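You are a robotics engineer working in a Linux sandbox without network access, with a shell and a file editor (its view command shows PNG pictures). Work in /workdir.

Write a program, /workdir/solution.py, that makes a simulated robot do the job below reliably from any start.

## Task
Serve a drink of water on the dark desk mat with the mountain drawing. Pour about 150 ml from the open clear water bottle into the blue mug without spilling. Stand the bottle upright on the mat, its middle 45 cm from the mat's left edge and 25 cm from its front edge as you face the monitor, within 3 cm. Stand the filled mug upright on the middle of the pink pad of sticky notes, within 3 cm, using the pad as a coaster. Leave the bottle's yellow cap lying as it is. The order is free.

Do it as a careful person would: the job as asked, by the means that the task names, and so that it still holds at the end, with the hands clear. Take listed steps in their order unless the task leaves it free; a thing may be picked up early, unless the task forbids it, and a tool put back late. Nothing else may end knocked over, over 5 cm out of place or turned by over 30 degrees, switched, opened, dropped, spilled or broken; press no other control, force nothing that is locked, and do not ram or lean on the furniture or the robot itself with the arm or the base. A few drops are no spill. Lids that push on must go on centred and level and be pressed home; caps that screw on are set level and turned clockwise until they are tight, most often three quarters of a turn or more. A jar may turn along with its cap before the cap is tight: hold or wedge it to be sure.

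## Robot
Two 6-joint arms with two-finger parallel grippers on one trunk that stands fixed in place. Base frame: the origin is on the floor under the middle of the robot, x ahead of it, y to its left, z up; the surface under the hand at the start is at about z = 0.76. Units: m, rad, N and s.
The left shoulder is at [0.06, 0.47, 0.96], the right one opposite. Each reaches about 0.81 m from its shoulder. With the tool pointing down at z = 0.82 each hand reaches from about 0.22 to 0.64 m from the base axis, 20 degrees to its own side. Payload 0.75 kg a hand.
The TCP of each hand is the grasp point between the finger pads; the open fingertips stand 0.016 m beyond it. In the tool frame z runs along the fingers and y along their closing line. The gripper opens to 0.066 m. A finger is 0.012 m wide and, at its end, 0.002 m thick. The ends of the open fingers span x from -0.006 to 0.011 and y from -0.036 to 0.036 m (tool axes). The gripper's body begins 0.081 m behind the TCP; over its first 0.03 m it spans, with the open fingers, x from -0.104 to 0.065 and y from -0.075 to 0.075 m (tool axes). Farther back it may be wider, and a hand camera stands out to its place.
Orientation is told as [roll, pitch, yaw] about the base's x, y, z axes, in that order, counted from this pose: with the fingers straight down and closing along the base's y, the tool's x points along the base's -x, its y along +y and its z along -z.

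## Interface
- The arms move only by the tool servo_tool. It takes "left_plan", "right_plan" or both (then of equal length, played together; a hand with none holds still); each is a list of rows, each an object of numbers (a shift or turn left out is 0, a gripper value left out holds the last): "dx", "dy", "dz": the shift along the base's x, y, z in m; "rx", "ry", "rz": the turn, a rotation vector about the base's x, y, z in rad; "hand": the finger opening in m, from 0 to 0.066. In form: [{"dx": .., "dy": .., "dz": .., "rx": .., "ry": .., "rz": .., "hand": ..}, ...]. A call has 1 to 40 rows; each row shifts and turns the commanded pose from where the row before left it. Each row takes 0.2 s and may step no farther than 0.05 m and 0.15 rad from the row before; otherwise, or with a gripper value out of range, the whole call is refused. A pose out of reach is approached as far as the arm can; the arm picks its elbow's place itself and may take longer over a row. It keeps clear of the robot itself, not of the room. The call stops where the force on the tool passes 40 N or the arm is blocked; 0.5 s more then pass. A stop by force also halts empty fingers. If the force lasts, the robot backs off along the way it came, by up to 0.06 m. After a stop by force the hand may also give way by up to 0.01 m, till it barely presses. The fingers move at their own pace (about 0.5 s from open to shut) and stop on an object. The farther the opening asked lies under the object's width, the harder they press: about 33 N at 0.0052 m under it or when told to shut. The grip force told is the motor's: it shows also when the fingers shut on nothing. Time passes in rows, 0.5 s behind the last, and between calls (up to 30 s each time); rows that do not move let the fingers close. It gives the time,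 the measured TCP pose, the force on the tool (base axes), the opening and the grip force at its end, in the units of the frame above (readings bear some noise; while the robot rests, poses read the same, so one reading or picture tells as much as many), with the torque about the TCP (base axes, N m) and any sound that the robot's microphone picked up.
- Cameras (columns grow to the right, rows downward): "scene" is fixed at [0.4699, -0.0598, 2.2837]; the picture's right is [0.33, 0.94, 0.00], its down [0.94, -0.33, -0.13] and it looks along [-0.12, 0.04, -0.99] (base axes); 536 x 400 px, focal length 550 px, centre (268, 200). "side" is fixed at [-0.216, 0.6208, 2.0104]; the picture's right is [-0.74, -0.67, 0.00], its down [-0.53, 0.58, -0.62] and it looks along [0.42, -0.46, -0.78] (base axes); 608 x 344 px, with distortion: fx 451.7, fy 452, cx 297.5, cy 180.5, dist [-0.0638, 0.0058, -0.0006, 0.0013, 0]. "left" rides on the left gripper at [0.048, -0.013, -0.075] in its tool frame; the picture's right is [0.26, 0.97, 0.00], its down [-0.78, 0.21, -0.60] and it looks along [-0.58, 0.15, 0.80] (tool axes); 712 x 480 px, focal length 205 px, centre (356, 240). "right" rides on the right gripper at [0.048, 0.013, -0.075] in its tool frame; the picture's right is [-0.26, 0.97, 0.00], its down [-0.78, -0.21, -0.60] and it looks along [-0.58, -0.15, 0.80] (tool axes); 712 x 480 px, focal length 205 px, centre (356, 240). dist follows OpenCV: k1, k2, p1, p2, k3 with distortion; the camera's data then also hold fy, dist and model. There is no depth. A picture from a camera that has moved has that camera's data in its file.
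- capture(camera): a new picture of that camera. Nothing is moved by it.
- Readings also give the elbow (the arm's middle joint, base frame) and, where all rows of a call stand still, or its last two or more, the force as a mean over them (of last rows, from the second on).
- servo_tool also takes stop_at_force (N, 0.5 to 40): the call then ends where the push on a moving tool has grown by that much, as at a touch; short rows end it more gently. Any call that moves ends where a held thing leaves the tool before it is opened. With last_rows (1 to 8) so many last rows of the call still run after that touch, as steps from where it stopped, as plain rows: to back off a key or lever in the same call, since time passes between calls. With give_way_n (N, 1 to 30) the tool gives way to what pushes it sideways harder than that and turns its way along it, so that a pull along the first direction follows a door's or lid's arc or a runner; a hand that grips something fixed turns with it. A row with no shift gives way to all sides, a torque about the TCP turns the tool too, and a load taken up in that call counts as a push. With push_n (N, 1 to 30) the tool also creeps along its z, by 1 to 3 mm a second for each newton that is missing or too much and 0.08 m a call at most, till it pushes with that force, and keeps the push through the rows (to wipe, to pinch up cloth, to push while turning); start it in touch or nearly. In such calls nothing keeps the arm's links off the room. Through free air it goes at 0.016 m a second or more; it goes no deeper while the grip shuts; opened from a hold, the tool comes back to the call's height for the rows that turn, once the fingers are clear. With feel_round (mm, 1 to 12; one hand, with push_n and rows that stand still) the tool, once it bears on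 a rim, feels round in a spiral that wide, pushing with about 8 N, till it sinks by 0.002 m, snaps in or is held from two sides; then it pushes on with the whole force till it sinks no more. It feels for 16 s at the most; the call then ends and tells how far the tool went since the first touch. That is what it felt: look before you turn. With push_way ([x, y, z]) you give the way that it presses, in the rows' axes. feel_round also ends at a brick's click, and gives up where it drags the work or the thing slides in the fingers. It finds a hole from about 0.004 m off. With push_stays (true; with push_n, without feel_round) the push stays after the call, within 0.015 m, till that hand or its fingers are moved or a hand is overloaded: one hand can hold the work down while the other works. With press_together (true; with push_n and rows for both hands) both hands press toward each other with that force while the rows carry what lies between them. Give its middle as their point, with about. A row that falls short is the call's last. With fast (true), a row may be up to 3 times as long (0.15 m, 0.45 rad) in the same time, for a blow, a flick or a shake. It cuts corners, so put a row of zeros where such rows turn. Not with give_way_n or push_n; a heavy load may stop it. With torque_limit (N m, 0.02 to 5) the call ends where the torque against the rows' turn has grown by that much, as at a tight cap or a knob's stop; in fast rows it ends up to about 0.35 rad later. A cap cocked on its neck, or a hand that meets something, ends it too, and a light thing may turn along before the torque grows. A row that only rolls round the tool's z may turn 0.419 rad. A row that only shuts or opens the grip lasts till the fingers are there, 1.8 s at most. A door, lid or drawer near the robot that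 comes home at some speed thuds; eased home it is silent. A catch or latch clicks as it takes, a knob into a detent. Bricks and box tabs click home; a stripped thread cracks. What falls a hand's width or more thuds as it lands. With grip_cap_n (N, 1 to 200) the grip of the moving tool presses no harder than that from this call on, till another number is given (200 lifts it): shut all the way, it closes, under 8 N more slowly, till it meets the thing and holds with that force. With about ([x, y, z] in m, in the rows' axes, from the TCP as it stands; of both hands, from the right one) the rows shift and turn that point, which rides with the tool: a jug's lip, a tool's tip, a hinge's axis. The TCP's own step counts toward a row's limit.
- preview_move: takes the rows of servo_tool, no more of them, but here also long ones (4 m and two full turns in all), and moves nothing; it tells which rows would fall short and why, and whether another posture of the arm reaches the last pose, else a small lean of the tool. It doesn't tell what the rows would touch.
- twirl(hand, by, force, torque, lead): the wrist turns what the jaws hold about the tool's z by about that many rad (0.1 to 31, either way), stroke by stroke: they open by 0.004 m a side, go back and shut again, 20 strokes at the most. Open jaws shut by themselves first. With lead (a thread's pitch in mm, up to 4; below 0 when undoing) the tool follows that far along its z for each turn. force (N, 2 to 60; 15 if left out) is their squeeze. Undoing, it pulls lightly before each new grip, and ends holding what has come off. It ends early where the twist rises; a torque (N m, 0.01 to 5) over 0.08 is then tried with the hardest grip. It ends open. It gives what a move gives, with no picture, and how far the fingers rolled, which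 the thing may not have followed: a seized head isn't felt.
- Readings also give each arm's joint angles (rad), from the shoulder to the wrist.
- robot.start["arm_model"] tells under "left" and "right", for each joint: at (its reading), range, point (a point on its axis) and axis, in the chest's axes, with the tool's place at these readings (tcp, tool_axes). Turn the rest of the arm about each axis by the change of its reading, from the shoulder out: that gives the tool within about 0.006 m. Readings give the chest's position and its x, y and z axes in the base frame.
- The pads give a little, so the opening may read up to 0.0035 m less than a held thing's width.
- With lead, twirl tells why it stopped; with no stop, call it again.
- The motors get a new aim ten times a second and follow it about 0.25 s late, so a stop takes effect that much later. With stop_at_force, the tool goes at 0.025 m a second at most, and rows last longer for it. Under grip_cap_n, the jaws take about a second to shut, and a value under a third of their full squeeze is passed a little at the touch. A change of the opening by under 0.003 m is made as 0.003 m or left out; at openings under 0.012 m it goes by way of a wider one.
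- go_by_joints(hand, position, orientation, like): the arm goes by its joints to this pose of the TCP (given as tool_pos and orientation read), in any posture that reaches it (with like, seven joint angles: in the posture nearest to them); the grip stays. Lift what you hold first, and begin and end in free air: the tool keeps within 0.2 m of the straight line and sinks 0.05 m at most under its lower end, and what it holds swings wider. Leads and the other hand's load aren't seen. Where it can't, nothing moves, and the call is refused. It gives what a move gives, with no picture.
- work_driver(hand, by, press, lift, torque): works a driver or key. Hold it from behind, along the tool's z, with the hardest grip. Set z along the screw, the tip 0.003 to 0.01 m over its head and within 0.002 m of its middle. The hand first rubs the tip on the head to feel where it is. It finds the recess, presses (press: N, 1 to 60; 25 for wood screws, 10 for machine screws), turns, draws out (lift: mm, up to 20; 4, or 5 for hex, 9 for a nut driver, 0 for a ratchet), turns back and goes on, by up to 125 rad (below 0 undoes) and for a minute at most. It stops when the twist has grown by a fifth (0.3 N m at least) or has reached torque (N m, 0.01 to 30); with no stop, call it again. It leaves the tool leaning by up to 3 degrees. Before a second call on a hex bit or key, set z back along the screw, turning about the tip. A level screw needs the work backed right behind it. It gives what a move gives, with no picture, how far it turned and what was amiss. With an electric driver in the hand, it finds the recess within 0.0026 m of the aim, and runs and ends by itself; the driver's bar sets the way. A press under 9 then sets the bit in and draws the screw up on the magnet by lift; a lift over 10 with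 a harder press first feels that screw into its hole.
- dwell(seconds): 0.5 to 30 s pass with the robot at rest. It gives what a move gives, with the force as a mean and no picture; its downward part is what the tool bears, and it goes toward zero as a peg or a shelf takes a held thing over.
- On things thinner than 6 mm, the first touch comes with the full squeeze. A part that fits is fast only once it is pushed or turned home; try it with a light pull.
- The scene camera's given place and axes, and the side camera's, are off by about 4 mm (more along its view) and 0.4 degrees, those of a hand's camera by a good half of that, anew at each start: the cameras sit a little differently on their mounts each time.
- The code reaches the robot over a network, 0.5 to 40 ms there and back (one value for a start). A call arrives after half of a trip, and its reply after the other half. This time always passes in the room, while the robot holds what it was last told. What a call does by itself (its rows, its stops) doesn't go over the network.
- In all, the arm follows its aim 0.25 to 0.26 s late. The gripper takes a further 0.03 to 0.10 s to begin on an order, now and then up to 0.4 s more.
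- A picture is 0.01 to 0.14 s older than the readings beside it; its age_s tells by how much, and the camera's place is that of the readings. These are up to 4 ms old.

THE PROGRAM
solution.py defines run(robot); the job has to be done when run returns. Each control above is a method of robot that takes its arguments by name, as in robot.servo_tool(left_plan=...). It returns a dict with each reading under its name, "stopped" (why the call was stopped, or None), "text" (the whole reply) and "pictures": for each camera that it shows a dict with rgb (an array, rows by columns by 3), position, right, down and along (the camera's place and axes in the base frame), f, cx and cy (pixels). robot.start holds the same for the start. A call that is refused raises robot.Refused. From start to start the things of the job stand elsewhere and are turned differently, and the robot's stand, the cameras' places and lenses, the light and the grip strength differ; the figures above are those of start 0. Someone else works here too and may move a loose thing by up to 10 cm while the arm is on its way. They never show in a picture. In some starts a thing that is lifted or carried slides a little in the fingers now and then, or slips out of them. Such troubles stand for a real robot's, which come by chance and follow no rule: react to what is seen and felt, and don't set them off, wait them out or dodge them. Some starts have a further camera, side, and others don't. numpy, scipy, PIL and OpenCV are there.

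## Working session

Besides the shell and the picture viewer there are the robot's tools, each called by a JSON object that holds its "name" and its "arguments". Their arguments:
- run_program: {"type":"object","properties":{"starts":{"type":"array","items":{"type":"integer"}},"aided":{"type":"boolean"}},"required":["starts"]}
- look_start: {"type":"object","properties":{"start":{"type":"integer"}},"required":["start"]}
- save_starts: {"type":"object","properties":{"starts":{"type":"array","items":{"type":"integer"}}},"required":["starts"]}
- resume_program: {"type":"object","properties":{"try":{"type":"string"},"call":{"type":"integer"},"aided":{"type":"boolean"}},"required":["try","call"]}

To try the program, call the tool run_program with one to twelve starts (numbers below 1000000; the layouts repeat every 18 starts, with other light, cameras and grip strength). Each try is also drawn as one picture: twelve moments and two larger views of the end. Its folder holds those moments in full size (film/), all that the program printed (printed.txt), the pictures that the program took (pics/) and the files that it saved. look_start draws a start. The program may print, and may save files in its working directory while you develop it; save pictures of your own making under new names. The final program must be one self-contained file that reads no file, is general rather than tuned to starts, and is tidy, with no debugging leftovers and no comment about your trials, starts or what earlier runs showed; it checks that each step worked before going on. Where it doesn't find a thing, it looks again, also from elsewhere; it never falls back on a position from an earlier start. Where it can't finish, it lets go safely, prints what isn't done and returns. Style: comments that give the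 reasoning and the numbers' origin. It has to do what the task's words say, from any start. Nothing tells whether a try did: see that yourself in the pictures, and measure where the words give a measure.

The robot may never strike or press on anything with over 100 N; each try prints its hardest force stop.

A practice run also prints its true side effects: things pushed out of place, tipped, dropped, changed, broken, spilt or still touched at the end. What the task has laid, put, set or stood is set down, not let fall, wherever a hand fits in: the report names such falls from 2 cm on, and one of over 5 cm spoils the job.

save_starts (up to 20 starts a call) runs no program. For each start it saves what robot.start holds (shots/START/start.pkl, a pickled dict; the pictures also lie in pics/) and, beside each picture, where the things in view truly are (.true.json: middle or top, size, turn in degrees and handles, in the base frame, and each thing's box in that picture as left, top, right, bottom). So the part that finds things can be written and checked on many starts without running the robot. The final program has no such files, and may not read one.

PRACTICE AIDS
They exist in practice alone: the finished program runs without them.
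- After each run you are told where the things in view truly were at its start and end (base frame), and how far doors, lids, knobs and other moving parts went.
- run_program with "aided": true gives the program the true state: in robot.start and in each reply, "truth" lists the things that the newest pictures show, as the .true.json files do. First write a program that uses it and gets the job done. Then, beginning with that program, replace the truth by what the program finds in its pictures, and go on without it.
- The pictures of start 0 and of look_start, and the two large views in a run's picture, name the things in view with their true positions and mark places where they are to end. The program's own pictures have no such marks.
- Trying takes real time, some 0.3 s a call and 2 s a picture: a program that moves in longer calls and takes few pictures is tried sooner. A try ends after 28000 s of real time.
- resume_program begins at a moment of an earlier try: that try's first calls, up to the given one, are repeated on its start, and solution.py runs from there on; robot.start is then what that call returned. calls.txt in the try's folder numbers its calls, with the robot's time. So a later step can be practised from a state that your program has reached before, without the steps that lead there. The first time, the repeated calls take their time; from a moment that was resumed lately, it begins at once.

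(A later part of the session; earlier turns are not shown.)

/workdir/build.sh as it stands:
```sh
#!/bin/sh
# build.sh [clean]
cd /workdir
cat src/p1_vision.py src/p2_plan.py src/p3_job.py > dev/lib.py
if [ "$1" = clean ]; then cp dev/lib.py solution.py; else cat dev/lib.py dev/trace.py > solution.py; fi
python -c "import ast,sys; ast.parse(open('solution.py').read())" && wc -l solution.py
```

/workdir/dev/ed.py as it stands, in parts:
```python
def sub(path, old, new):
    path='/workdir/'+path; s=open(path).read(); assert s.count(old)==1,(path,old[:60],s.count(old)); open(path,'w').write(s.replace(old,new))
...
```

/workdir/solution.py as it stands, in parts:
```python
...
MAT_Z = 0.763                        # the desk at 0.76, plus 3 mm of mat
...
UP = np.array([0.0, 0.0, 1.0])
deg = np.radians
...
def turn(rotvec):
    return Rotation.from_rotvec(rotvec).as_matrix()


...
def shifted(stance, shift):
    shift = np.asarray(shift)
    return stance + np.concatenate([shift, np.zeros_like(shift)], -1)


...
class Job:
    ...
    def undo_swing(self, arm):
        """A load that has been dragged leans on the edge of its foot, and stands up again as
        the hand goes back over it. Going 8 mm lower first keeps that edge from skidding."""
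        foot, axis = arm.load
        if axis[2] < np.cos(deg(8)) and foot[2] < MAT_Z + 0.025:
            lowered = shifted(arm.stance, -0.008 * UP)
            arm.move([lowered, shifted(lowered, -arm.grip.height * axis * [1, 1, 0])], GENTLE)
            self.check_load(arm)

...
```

```bash
cd /workdir; sed -n 330,600p src/p1_vision.py; cat dev/inject.py; cat dev/ms.sh; cat dev/ed.py
```

```text
    return view.read(cue, points) * view.sees(points).astype(np.float32)


def peak(score, centre, half):
    """The best place within the rectangle of a score made from flat cues."""
    points = grid(centre, np.asarray(half) + 0.06, MAT_Z, CELL)
    score = np.where(np.all(np.abs(points - centre)[..., :2] <= half, -1), score, -np.inf)
    return points[np.unravel_index(score.argmax(), score.shape)], float(score.max())


def find_pad(view, centre, half):
    """The quality is the share of the pad's border that shows; with the mug on it, corners do."""
    pink = flat_cue(view, view.pink, centre, half, PAD_H)
    start, _ = peak(ring_mean(pink, -1, PAD_HALF * 1.3), centre, half)
    inside = grid((0, 0), PAD_HALF - 0.004, 0, 0.0068).reshape(-1, 3)

    def score(tries):
        share = lambda points: view.read(view.pink, laid_out(points, tries, MAT_Z + PAD_H)).mean(1)
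        border = share(outline(PAD_HALF, 0.002, 14)) - share(outline(PAD_HALF, -0.003, 14))
        return (border + share(inside)) / 2

    best, quality = max((climb(score, (start[0], start[1], yaw), (0.01, 0.01, 0.3))
                         for yaw in deg([0, 30, 60])), key=itemgetter(1))
    return np.array([best[0], best[1], MAT_Z]), quality


def find_cap(view, centre, half):
    """A full yellow disc, unlike the ring on the bottle's neck."""
    yellow = flat_cue(view, view.yellow, centre, half, CAP_H)
    return peak(ring_mean(yellow, -1, CAP_R * 0.75) - ring_mean(yellow, 0.022, 0.028), centre, half)


def find_bottle(view, centre, half):
    """The bottle is clear, so look for its yellow ring, at the height that it has when upright."""
    yellow = flat_cue(view, view.yellow, centre, half, RING_Z)
    inside = ring_mean(yellow, -1, 0.008)
    outside = ring_mean(yellow, RING_R + 0.005, RING_R + 0.009)
    ring = ring_mean(yellow, RING_R - 0.002, RING_R + 0.002)
    return peak(ring - (np.maximum(inside, outside) + outside) / 2, centre, half)


def find_mug(view, centre, half, base=0.0):
    """A white rim of the right size, with blue nearby; base is the height that it stands on."""
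    red = flat_cue(view, view.red, centre, half, base + MUG_H)
    blue = flat_cue(view, view.blue, centre, half, base + MUG_H)
    rim = (ring_mean(red, MUG_R - 0.004, MUG_R - 0.001)
           - ring_mean(red, MUG_R + 0.002, MUG_R + 0.005))
    # Seen from straight above, the handle's 3 % of the surround is all the blue there is.
    near_blue = np.clip(ring_mean(blue, MUG_R, MUG_R + 0.025) / 0.03, 0, 1)
    # The inside is white, which tells the mug from the pad, as bright and of much the same size.
    coloured = blue + flat_cue(view, view.pink, centre, half, base + MUG_H) ** 2
    foot, quality = peak(rim * near_blue - ring_mean(coloured, -1, MUG_R - 0.01), centre, half)
    return foot + base * UP, quality


def fit_rim(view, foot):
    """Refine the mug's foot from the outer edge of its white rim. The quality is the share of
    the rim where a clear step down from white lies within 1 mm of the fit."""
    top = foot + MUG_H * UP
    ways = heading(np.linspace(0, 2 * np.pi, 120, endpoint=False))
    for span in (0.006, 0.003, 0.002):
        radii = MUG_R + np.linspace(-span, span, 41)
        points = top + ways[:, None] * radii[:, None]
        red = view.read(view.red, points)
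        drop = -np.gradient(cv2.blur(np.exp(red), (5, 1)), axis=1)
        edge = points[np.arange(len(ways)), drop.argmax(1), :2]
        result = least_squares(lambda xy: level_distance(edge, xy) - MUG_R, top[:2],
                               loss="cauchy", f_scale=0.0003, x_scale=0.001, gtol=None)
        top[:2] = result.x
    clear = red[:, :20].max(1) - red[:, 21:].min(1) > 0.2
    return top - MUG_H * UP, float(np.mean(clear & (np.abs(result.fun) < 0.001)))


def find_handle(view, foot):
    """The bearing of the mug's handle. Parts that would show against the mug's own body say
    nothing, so a handle hidden behind it wins by all other bearings showing no blue."""
    angles = deg(np.arange(0, 360, 3))
    arc = deg(np.linspace(-65, 65, 15))  # the handle is a half loop, from 25 to 85 mm high
    out, height = MUG_R + 0.032 * np.cos(arc), 0.055 + 0.027 * np.sin(arc)
    points = foot + heading(angles)[:, None] * out[:, None] + height[:, None] * UP
    pixels = view.project(points)
    off_axis = np.min([level_distance(view.on_level(pixels, foot[2] + z), foot)
                       for z in np.linspace(0, MUG_H, 20)], 0)
    telling = (off_axis > MUG_R + 0.003) & view.sees(points)
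    votes = np.sum((view.read(view.blue, points) - 0.3) * telling, 1)
    return angles[np.argmax(sum(np.roll(votes, k) for k in range(-2, 3)))]


# ---------------------------------------------------------------------------------------------
# Close looks with the hands' cameras. A thing's pose is here a pair (foot, axis).
# ---------------------------------------------------------------------------------------------
def mount_error(views):
    """How far a hand's camera sits from its told place. The views, placed in the tool frame,
    show the open fingers, whose outline is known; 2 mm matter when the bottle has 1.5 to spare."""
    edges = np.array([[(-0.0027, 0.0331, 0.0075), (-0.0200, 0.0378, -0.0395)],   # along the pad
                      [(0.0105, 0.0377, 0.0085), (0.0161, 0.0520, -0.0215)]])    # along the back
    points = np.vstack([np.linspace(*edge, 30) for edge in edges])
    across = np.repeat([(0, -0.0005, 0), (0.0004, 0.0003, 0)], 30, axis=0)
    points, across = (np.vstack([part, part * [1, -1, 1]]) for part in (points, across))

    def score(shifts):
        at = points - shifts[:, None]
        contrast = np.mean([view.contrast(at + across, at - across) for view in views], 0)
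        return contrast - 0.004 * np.sum((shifts / 0.002) ** 2, 1)

    return climb(score, np.zeros(3), np.full(3, 0.002))[0]


def on_thing(view, thing, angle, radius, height):
    """Points in cylinder coordinates about a thing's axis; angle 0 faces the camera."""
    foot, axis = thing
    side = unit(np.cross(axis, view.pos - foot))
    angle, radius, height = (v.reshape(-1, 1) for v in np.broadcast_arrays(angle, radius, height))
    outward = np.cos(angle) * np.cross(side, axis) + np.sin(angle) * side
    return foot + radius * outward + height * axis


def fit_marks(measure, thing, on, off, shift, tilt=0.0, pivot_height=0.0):
    """Shift and tilt a thing, by about the given amounts, until its points on and off give the
    highest measure. Returns its pose and that measure."""
    foot, axis = thing
    pivot = foot + pivot_height * axis
    hinges = np.linalg.svd(axis[None])[2][1:]
    spread = np.array([shift, shift, shift, tilt, tilt]) + 1e-6

    def score(tries):
        turned = turn(tries[:, 3:] @ hinges).transpose(0, 2, 1)
        placed = (pivot + tries[:, None, :3] + (points - pivot) @ turned for points in (on, off))
        return measure(*placed) - 0.002 * np.sum((tries / spread) ** 2, 1)

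    best, quality = climb(score, np.zeros(5), spread, 16, 400)
    rotation = turn(best[3:] @ hinges)
    return (pivot + best[:3] + rotation @ (foot - pivot), rotation @ axis), quality


def flank_angle(view, thing, radius):
    """How far round from the camera a thing's wall turns out of sight."""
    distance = np.linalg.norm(np.cross(view.pos - thing[0], thing[1]))
    return np.arccos(min(radius / distance, 0.9))


def fit_label(view, bottle, shift):
    """Shift the bottle to where its label shows: sharp edges, a green stripe along the top and
    the bottom, and no green beyond. The print in between differs from side to side."""
    flank = flank_angle(view, bottle, BOTTLE_R)
    around = np.linspace(-0.9, 0.9, 24) * flank
    upward = np.linspace(LABEL_LOW + 0.001, 0.076, 12)  # the fingers cover the flanks above
    low, top, flanks = np.split(np.arange(72), 3)

    def border(inset):
        ends = [[LABEL_LOW + inset], [LABEL_TOP - inset / 2]]
        return np.vstack([on_thing(view, bottle, around, BOTTLE_R, ends),
                          on_thing(view, bottle, [[-flank], [flank]], BOTTLE_R - inset, upward)])

    def measure(on, off):
        green = lambda points: view.read(view.green, points).mean(1)
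        stripes = (green(on[:, low]) + green(off[:, top])) / 2
        return view.contrast(on, off[:, :72]) + stripes - 1.5 * green(off[:, 72:])

    for step, share in ((0.0017, 1.0), (0.0012, 0.5), (0.0006, 0.2)):
        off = border(-step)
        beyond = off[low], off[flanks], border(-0.004), border(-0.008)
        bottle, quality = fit_marks(measure, bottle, border(step), np.vstack([off, *beyond]),
                                    shift * share)
    return bottle, quality


def fit_ring(view, bottle, shift, tilt):
    """Shift the bottle, or swing it about its label, to where its yellow ring shows. The near
    side counts more, as the neck veils the far one."""
    around = np.r_[np.linspace(-np.pi, np.pi, 20, endpoint=False), np.linspace(-1.5, 1.5, 20)]
    on = on_thing(view, bottle, around, RING_R, RING_Z)
    off = on_thing(view, bottle, around, RING_R + np.array([[-0.005], [0.004]]), RING_Z)
    return fit_marks(view.excess(view.yellow), bottle, on, off, shift, tilt, LABEL_Z)


def fit_bottle(view, bottle, shift):
    """The bottle's pose from the right hand, and the quality. The label gives the place, but
    is too short to tell the tilt; the ring, 11 cm higher, does that."""
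    bottle, quality = max((fit_label(view, bottle, share * shift) for share in (0.5, 1)),
                          key=itemgetter(1))
    for tilt in (0.1, 0.03):
        swung, ring_quality = fit_ring(view, bottle, 0.0, tilt)
        if ring_quality > 0.04:
            bottle, quality = fit_label(view, swung, 0.002)
    return bottle, quality + ring_quality


def fit_held_bottle(view, bottle):
    """The pose of a held bottle, and the quality; the view and its last known pose are in the
    tool frame. A bottle that slides until it drags on the mat swings far, so all that the jaws
    allow is searched: the grip's height on it, its swing, its lean, its depth and its side."""
    model = np.array([[0, 0, 0], [-1.0, 0, 0]])
    # Lines under and on the label's lower stripe, and under, on and over its upper one.
    heights = np.array([0.054, 0.057, 0.060, 0.063, 0.0652, 0.109, 0.111, 0.113])[:, None]
    radii = RING_R + np.array([0, -0.005, 0.004])[:, None]
    marks = np.vstack([on_thing(view, model, np.linspace(-1, 1, 20), BOTTLE_R, heights),
                       on_thing(view, model, deg(np.arange(0, 360, 18)), radii, RING_Z)])
    cues = cv2.merge([view.green, view.red, view.yellow])

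    def placed(points, tries):
        height, swing, lean, depth, side = tries.T[:, :, None]
        turned = (turn(lean * [0, 0, 1]) @ turn(swing * [0, -1, 0])).transpose(0, 2, 1)
        shift = depth * [0, 0, 1] + side * [0, 1, 0]
        return (points - height[:, None] * model[1]) @ turned + shift[:, None]

    def score(tries):
        lines = np.split(view.read(cues, placed(marks, tries)), 11, 1)
        *under, low, wide, white, top, over, ring, inside, outside = lines
        green = np.minimum(low, wide) - np.max(under, 0) + top - np.maximum(white, over)
        red, yellow = np.clip(white - top, 0, 0.7), 2 * ring - inside - outside
        off_pads = ((tries[:, 3] + 0.005) / 0.005) ** 2 + (tries[:, 4] / 0.0015) ** 2
        return (green[..., 0] + red[..., 1] + yellow[..., 2]).mean(1) - 0.01 * off_pads

    # The stripes are narrow, so it takes many tries to land on them.
    tries = np.random.default_rng(0).uniform((0.08, deg(-15), -0.15, -0.016, -0.002),
                                             (0.16, deg(45), 0.15, 0.002, 0.002), (80000, 5))
    scores = np.concatenate([score(batch) for batch in np.split(tries, 80)])
    foot, axis = bottle
    height = -foot[0] / axis[0]
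    _, side, depth = foot + height * axis
    known = height, np.arcsin(-axis[2]), np.arcsin(-axis[1]), depth, side
    best, quality = max((climb(score, start, (0.002, 0.04, 0.03, 0.002, 0.001), 16, 300)
                         for start in (known, *tries[np.argsort(-scores)[:12]])), key=itemgetter(1))
    foot, above = placed(model, best[None])[0]
    return (foot, above - foot), quality


def fit_mug(view, mug, shift):
    """The pose of a held mug, from its white rim and its blue outline, and the quality."""
    def marks(step):
        flank, radius = flank_angle(view, mug, MUG_R), MUG_R - step
        return np.vstack([
            on_thing(view, mug, np.linspace(0, 2 * np.pi, 80, endpoint=False), radius, MUG_H),
            on_thing(view, mug, [[-flank], [flank]], radius, np.linspace(0.005, 0.085, 20)),
            on_thing(view, mug, np.linspace(-flank, flank, 20), radius, step + 0.001)])

    def measure(on, off):
        return (view.excess(view.red)(on[:, :80], off[:, :80])
                + view.excess(view.blue)(on[:, 80:], off[:, 80:]))

    for step, share in ((0.003, 1.0), (0.0016, 0.5), (0.0008, 0.25)):
        mug, quality = fit_marks(measure, mug, marks(step), marks(-step), shift * share,
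                                 0.08 * share, 0.07)
    return mug, quality


def water_in_mug(view, foot):
    """Millilitres in the mug, or None while no water line shows. Water tints the white wall
    behind it blue-green by about 7 %, so the far wall is unrolled and searched for a level
    step in tint. The median around the wall ignores the stream and the bottle's mouth."""
    cell, band = 0.0005, 10
    heights = np.arange(MUG_FLOOR - 0.004, MUG_H, cell)
    ways = heading(bearing(foot - view.pos) + deg(np.arange(-70, 71, 2)))
    wall = foot + ways * MUG_BORE + heights[:, None, None] * UP
    at_rim = view.on_level(view.project(wall), foot[2] + MUG_H)
    in_sight = (level_distance(at_rim, foot) < MUG_BORE - 0.001) | (heights[:, None] > MUG_H - 0.01)
    r, g, b = cv2.split(cv2.blur(view.read(view.rgb, wall), (3, 1)) + 5)
    total = np.cumsum(np.log((g + b) / 2 / r), 0)
    steps = (2 * total[band:-band] - total[:-2 * band] - total[2 * band:]) / band
    steps = np.array([np.median(row[seen]) if seen.sum() > 15 else 0.0
                      for row, seen in zip(steps, in_sight[:-2 * band])])
    best = steps.argmax()
    depth = heights[best + band] + cell / 2 - MUG_FLOOR
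    # Grain and shading make steps of up to 1.4 %; the line makes 2.8 % or more.
    return np.pi * MUG_BORE ** 2 * depth * 1e6 if steps[best] > 0.021 else None


# ======== test hook: weaken the grip for a moment before a leg with the bottle ========
_SPARE = [0.3837, 0.6026, -0.1355]
_glide0, _carry0, _run0 = Arm.glide, Job.carry, run
def _carry(self, arm, *a, **k):
    _S['carrying'] = arm.grip.name == 'bottle'; _S['poured'] = self.poured > 0
    try: return _carry0(self, arm, *a, **k)
    finally: _S['carrying'] = False
def _glide(self, stances, pace):
    if _S.get('carrying') and pace == STEADY and self.grip is not None and _S['plan']:
        key = 'after' if _S['poured'] else 'before'
        if key in _S['plan']:
            _S['plan'][key] -= 1
            if _S['plan'][key] < 0:
                del _S['plan'][key]; _w('INJECT', key)
                self.robot.servo_tool(right_plan=[{'hand': 0.0}, {}, {}], grip_cap_n=1)
                self.note(self.robot.servo_tool(right_plan=[{'hand': 0.0}], grip_cap_n=200))
    return _glide0(self, stances, pace)
Arm.glide, Job.carry = _glide, _carry
def run(robot):
    x = robot.start['pictures']['scene']['position'][0]
    rng = np.random.default_rng(int(abs(x) * 1e5))
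    _S['plan'] = {} if min(abs(x - s) for s in _SPARE) < 1e-4 else dict(before=rng.integers(0, 2), after=rng.integers(0, 2))
    _run0(robot)
#!/bin/sh
cat "$@" | grep -E '^[0-9]' | sort -n -s -k1,1 | awk '{printf "%s %s ", $1,$2; for(i=3;$i!="ml"&&i<=NF;i++) printf "%s,",$i; for(i=1;i<=NF;i++) if($i=="off") printf " %s", $(i+1); printf " | "}'; echo; grep -h -B1 -E "BAD|Trace|Error" "$@" | cut -c1-400
def sub(path, old, new):
    path='/workdir/'+path; s=open(path).read(); assert s.count(old)==1,(path,old[:60],s.count(old)); open(path,'w').write(s.replace(old,new))
J='src/p3_job.py'; P='src/p2_plan.py'; V='src/p1_vision.py'; T='dev/trace.py'
```

```bash
cd /workdir; cp -r src /tmp/src_v12; python - <<'E'
import sys; sys.path.insert(0,'dev')
from ed import *
sub(J,'''        the hand goes back over it. Going 8 mm lower first keeps that edge from skidding."""
        foot, axis = arm.load
        if axis[2] < np.cos(deg(8)) and foot[2] < MAT_Z + 0.025:
            lowered = shifted(arm.stance, -0.008 * UP)
''','''        the hand goes back over it. Going lower first keeps that edge from skidding. A wide swing
        is measured too small, so what is left of it has a second turn."""
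        for lower in (0.008, 0.002):
            foot, axis = arm.load
            if axis[2] > np.cos(deg(8)) or foot[2] > MAT_Z + 0.025:
                return
            lowered = shifted(arm.stance, -lower * UP)
''')
E
./build.sh; grep -n -A14 "def undo_swing" solution.py; cd dev; sed -n 1,200p mock.py
```

```text
1924 solution.py
1595:    def undo_swing(self, arm):
1596-        """A load that has been dragged leans on the edge of its foot, and stands up again as
1597-        the hand goes back over it. Going lower first keeps that edge from skidding. A wide swing
1598-        is measured too small, so what is left of it has a second turn."""
1599-        for lower in (0.008, 0.002):
1600-            foot, axis = arm.load
1601-            if axis[2] > np.cos(deg(8)) or foot[2] > MAT_Z + 0.025:
1602-                return
1603-            lowered = shifted(arm.stance, -lower * UP)
1604-            arm.move([lowered, shifted(lowered, -arm.grip.height * axis * [1, 1, 0])], GENTLE)
1605-            self.check_load(arm)
1606-
1607-    def put_aside(self, arm):
1608-        self.check_load(arm)
1609-        self.undo_swing(arm)
"""Logic test: ideal arms, vision stubbed by the truth."""
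from common import *
import lib as L, sys, time, io, contextlib
from lib import *
np.set_printoptions(precision=3,suppress=True,linewidth=200)
class FakeView:
    def without_cap(s,c): return s
    def __init__(s,p,g=1): s.pos=np.array(p['position']); s.axes=np.eye(3)
    axes=np.eye(3)
    def placed(s,*a): return s
    def moved(s,*a): return s
class FakeMap:
    def __init__(s,*a): pass
    def locate(s,v,span): return None
class World:
    class Refused(Exception): pass
    def __init__(s,st,rng=None,move=None,slip=None,slide=0):
        s.slide=slide
        T=truth(st); T.setdefault('desk mat',dict(centre=[0.411,0.045,0])); f=lambda n:np.r_[T[n]['centre'][:2],MAT_Z]; mid=f('desk mat')
        s.d=Desk(mid,mid+[0.051,-0.001,0],f('sticky notes'),mid+[-0.061,-0.226,0],f('water bottle'),f('mug')-[0,0.018,0],np.pi/2)
        S=load(st); s.pose={h:[np.array(S[h+'_tool_pos']),Rot.from_euler('xyz',S[h+'_orientation']).as_matrix()@TOOL_DOWN] for h in SHOULDER}
        s.wrist={h:1 for h in SHOULDER}; s.w={h:.066 for h in SHOULDER}; s.held={h:None for h in SHOULDER}; s.t=0; s.ml=0; s.fill=rng.uniform(260,480) if rng else 355
        s.axis=dict(mug=UP,bottle=UP); s.calls=0; s.pics=0; s.min=(1,''); s.jm=1; s.move=move; s.rng=rng; s.slip=slip; s.steps=[]
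        s.cmd=dict(s.pose); s.fr={h:SLACK*rng.uniform(.2,1.8,6) for h in SHOULDER}; s.start=s.reply(); s.start['pictures']={c:dict(position=[0,0,0]) for c in('left','right','scene')}
    def reply(s):
        r=dict(stopped=None,t=s.t)
        for h in SHOULDER:
            p,R=s.pose[h]; r[h+'_tool_pos']=p.tolist(); r[h+'_orientation']=Rot.from_matrix(R@TOOL_DOWN.T).as_euler('xyz').tolist(); r[h+'_gripper_width']=s.w[h]; r[h+'_joint angles']=[0,0,0,0,0,s.wrist[h],0]
        return r
    def capture(s,camera): s.pics+=1; s.tick(.4); return dict(pictures={camera:dict(position=[0,0,0])})
    def go_by_joints(s,hand,position,orientation,like):
        s.pose[hand]=[np.array(position),Rot.from_euler('xyz',orientation).as_matrix()@TOOL_DOWN]; s.wrist[hand]=int(like[5]); s.cmd[hand]=s.pose[hand]; s.tick(3); return s.reply()
    def tick(s,dt):
        s.t+=dt; tilt=np.degrees(np.arccos(np.clip(s.axis['bottle'][2],-1,1)))
        keep=np.interp(tilt,[0,55,70,80,90,100],[600,520,450,355,150,10]); ex=s.fill-s.ml-keep
        if ex>0: s.ml+=min(ex,dt*0.06*ex**1.4)
    def nudge(s,name):
        for _ in range(200):
            a=s.rng.uniform(0,7); new=getattr(s.d,name)+heading(a)*s.rng.uniform(.04,.1); new[2]=MAT_Z
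            r=dict(mug=.04,bottle=.033,pad=.05)[name]; b=[np.r_[new+UP*z,r] for z in ((0.01,) if name=='pad' else (0.01,.05,.09) if name=='mug' else (.01,.1,.18))]
            if name=='mug': b.append(np.r_[s.d.handle_post(new+.05*UP,s.d.handle),.02])
            b=np.array(b); arms=np.vstack([arm_balls(h,joints_of(h,s.wrist[h],*s.pose[h]),.066) for h in SHOULDER])
            if s.d.gap(b,(name,'mat')+(('handle',) if name=='mug' else ()))>0.015 and np.all(np.abs(new-s.d.middle)[:2]<MAT_HALF-r) and gap_between(b,arms)>.02:
                setattr(s.d,name,new); print(f'   ## moved {name} to {new[:2]} at {s.t:.0f}'); return
    def servo_tool(s,**kw):
        (k,rows),=kw.items(); h=k[:-5]; s.calls+=1; assert 1<=len(rows)<=40
        for r in rows:
            d=np.array([r.get(k,0) for k in('dx','dy','dz')]); w=np.array([r.get(k,0) for k in('rx','ry','rz')]); assert np.linalg.norm(d)<=.05 and np.linalg.norm(w)<=.15
            s.cmd[h]=[s.cmd[h][0]+d,turn(w)@s.cmd[h][1]]; qc=joints_of(h,s.wrist[h],*s.cmd[h]); q=joints_of(h,s.wrist[h],*s.pose[h]); s.pose[h]=list(pose_from_joints(h,qc+np.clip(wrap(q-qc),-s.fr[h],s.fr[h]))); p,R=s.pose[h]
            if s.held[h]:
                g,hd=s.held[h]; f,a=g.thing((p,R)); fl=s.d.footing(f)[2] if g.name=='mug' else MAT_Z
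                if f[2]<fl: s.pose[h][0]=p+(fl-f[2])*UP; f[2]=fl
                setattr(s.d,g.name,f); s.axis[g.name]=a
                if g.name=='mug': s.d.handle=bearing(R@hd)
                if s.slide and f[2]>fl+.01 and a[2]>.8 and s.rng.random()<s.slide:
                    d=min(f[2]-fl,s.rng.uniform(.005,.035)); Rr=turn([0,-5*d*(g.name=='bottle'),0]); print(f'   ## slid {g.name} {d*1000:.0f}'); s.held[h]=(Grip.seen(g.name,(Rr@(g.foot-d*g.axis),Rr@g.axis),(np.zeros(3),np.eye(3))),hd)
                if s.slip and s.slip[0]==g.name and f[2]>fl+.01 and a[2]>.99:
                    s.slip[1]-=1
                    if s.slip[1]<0: s.slip=None; s.held[h]=None; s.w[h]=0.; f[2]=fl; s.axis[g.name]=UP; print(f'   ## slipped {g.name}'); r=s.reply(); r['stopped']='left the tool'; return r
            if 'hand' in r:
                s.w[h]=r['hand']
                if r['hand']==0:
                    for n,wd,ok in(('mug',.004,abs(level_distance(p,s.d.mug)-.037)<.012),('bottle',.056,level_distance(p,s.d.bottle)<.01)):
                        if ok: s.held[h]=(Grip.seen(n,(getattr(s.d,n),UP),(p,R)),R.T@heading(s.d.handle)); s.w[h]=wd; s.steps.append(h[0]+n[0])
                else: s.held[h]=None; s.axis=dict(mug=UP,bottle=UP)
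            q=joints_of(h,s.wrist[h],*s.pose[h]); s.jm=min(s.jm,joint_margin(q)) if s.t>12 else s.jm
            near=[n for n,rr in(('mug',.09),('bottle',.075)) if level_distance(p,getattr(s.d,n))<rr or (s.held[h] and s.held[h][0].name==n)]
            if s.axis['bottle'][2]<.99: near+=['bottle']; s.bend=min(getattr(s,'bend',9),q[2])
            o='left' if h=='right' else 'right'; b=arm_balls(h,q,s.w[h]); gap=min(s.d.gap(b,tuple(near)+(('handle',) if 'mug' in near else ())),gap_between(b,arm_balls(o,joints_of(o,s.wrist[o],*s.pose[o]),s.w[o])))
            if s.held[h]: gap=min(gap,s.d.gap(placed_balls(s.held[h][0].balls,p,R),('mat','pad',s.held[h][0].name,'handle' if s.held[h][0].name=='mug' else '')))
            if s.t>12: s.min=min(s.min,(round(float(gap),3),f'{h}@{s.t:.0f}'))
            s.tick(.2)
            if s.move and not any(x and x[0].name==s.move[0] for x in s.held.values()) and level_distance(p,getattr(s.d,s.move[0]))<s.move[1] and s.t>12 and not (s.move[0]=='pad' and level_distance(s.d.mug,s.d.pad)<.06): s.nudge(s.move[0]); s.move=None
        s.tick(.5); return s.reply()
def install(w):
    L.View=FakeView; L.MatMap=FakeMap; L.find_mat=lambda v:(w.d.middle,0.,0.); L.mount_error=lambda v:np.zeros(3)
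    def finder(n):
        def f(v,c,half,base=0):
            p=getattr(w.d,n)
            if n=='pad' and level_distance(w.d.mug,p)<.03: return c,0.
            return (np.r_[p[:2],MAT_Z+base],.9) if np.all(np.abs(p-c)[:2]<=half) else (c,0.)
        return f
    L.find_pad,L.find_cap,L.find_bottle,L.find_mug=map(finder,('pad','cap','bottle','mug'))
    L.fit_rim=lambda v,f,*a:(np.r_[w.d.mug[:2],f[2]],.8) if level_distance(f,w.d.mug)<.01 else (f,0.)
    L.find_handle=lambda v,f:w.d.handle
    L.fit_label=lambda v,b,*a:((w.d.bottle,w.axis['bottle']),.6) if np.linalg.norm(b[0]-w.d.bottle)<.02 else (b,0.)
    L.fit_ring=L.fit_label; L.fit_mug=lambda v,m,s:((w.d.mug,w.axis['mug']),.9); L.fit_bottle=lambda v,b,s:((w.d.bottle,w.axis['bottle']),1.4) if np.linalg.norm(b[0]-w.d.bottle)<.02 else (b,0.)
    for k in L.FINDERS: L.FINDERS[k]=(getattr(L,'find_'+k),L.FINDERS[k][1])
    L.white_balance=lambda v,m:1.
    L.fit_held_bottle=lambda v,b:((w.held['right'][0].foot,w.held['right'][0].axis),.5 if w.slide and w.rng.random()<.05 else 1.6)
    L.water_in_mug=lambda v,f:w.ml if w.ml>30 else None
def one(st,quiet=False,**kw):
    w=World(st,**kw); install(w); t=time.time(); out=io.StringIO()
    with contextlib.redirect_stdout(out): L.run(w)
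    ok='Done' in out.getvalue()
    if not quiet or not ok or w.min[0]<.005: print('    '+out.getvalue().replace('\n',' | ')[:400])
    print(st,'OK ' if ok else 'BAD',' '.join(w.steps),f'ml {w.ml:.0f} fill {w.fill:.0f} t {w.t:.0f} calls {w.calls} pics {w.pics} gap {w.min} jm {w.jm:.2f} off {level_distance(w.d.bottle,w.d.goal)*1000:.0f}/{level_distance(w.d.mug,w.d.pad)*1000:.0f}/{level_distance(w.d.mug+.018*heading(w.d.handle),w.d.pad)*1000:.0f} bend {getattr(w,"bend",0):.2f} cpu {time.time()-t:.0f}',flush=True)
    return ok
if __name__=='__main__':
    mode=sys.argv[1]; seed=int(sys.argv[2]); sts=list(map(int,sys.argv[3:])) or range(18)
    for st in sts:
        rng=np.random.default_rng(st+100*seed)
        if mode=='plain': one(st,True,rng=rng)
        elif mode=='slide': one(st,False,rng=rng,slide=.012)
        elif mode=='slip': one(st,True,rng=rng,slip=[['mug','bottle'][rng.integers(2)],rng.integers(0,25)])
        else: one(st,True,rng=rng,move=(mode,rng.uniform(.12,.35)))
```

```bash
cd /workdir/dev; (timeout 560 python mock.py plain 11 > /tmp/m_plain.txt 2>&1 &) ; timeout 560 python mock.py slide 11 > /tmp/m_slide.txt 2>&1; sleep 1; ./ms.sh /tmp/m_plain.txt; ./ms.sh /tmp/m_slide.txt
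```

```text
0 OK lm,rb, 1/4/14 | 1 OK lm,rb, 0/5/13 | 2 OK lm,rb, 0/6/12 | 3 OK lm,rb, 0/4/14 | 4 OK lm,lm,rb,rm, 1/5/13 | 5 OK lm,rb, 1/4/14 | 6 OK lm,rb, 0/2/16 | 7 OK lm,rb, 0/5/13 | 8 OK lm,rb,rm, 8/5/13 | 9 OK lm,rb,rm, 0/5/13 | 10 OK lm,rb,rm, 4/5/13 | 11 OK lm,rb, 0/6/12 | 12 OK lm,rb, 1/5/13 | 13 OK lm,rb, 1/6/12 | 14 OK lm,rb, 0/6/12 | 15 OK lm,rb,rm, 2/5/13 | 16 OK rb,rm, 1/5/13 | 17 OK lm,rb, 1/5/13 | 
0 OK lm,rb,rb, 1/4/14 | 1 OK lm,rb, 0/5/13 | 2 OK lm,rb, 0/6/12 | 3 OK lm,rb, 0/4/14 | 4 OK lm,lm,lm,rb,rm, 1/5/13 | 5 OK lm,rb, 1/4/14 | 6 OK lm,lm,rb, 0/4/14 | 7 OK lm,rb, 1/5/13 | 8 OK lm,rb,rb,rm, 8/5/13 | 9 OK lm,rb,rm, 0/5/13 | 10 OK lm,rb,rm, 4/5/13 | 11 OK lm,rb, 1/6/12 | 12 OK lm,rb,rb, 1/5/13 | 13 OK lm,rb,rb, 0/6/12 | 14 OK lm,rb, 0/6/12 | 15 OK lm,rb,rb,rb,rm, 0/5/13 | 16 OK rb,rm, 4/5/13 | 17 OK lm,rb, 1/5/13 | 
```

```bash
cd /workdir; ./build.sh; cat dev/inject.py >> solution.py
```

```text
1924 solution.py
```

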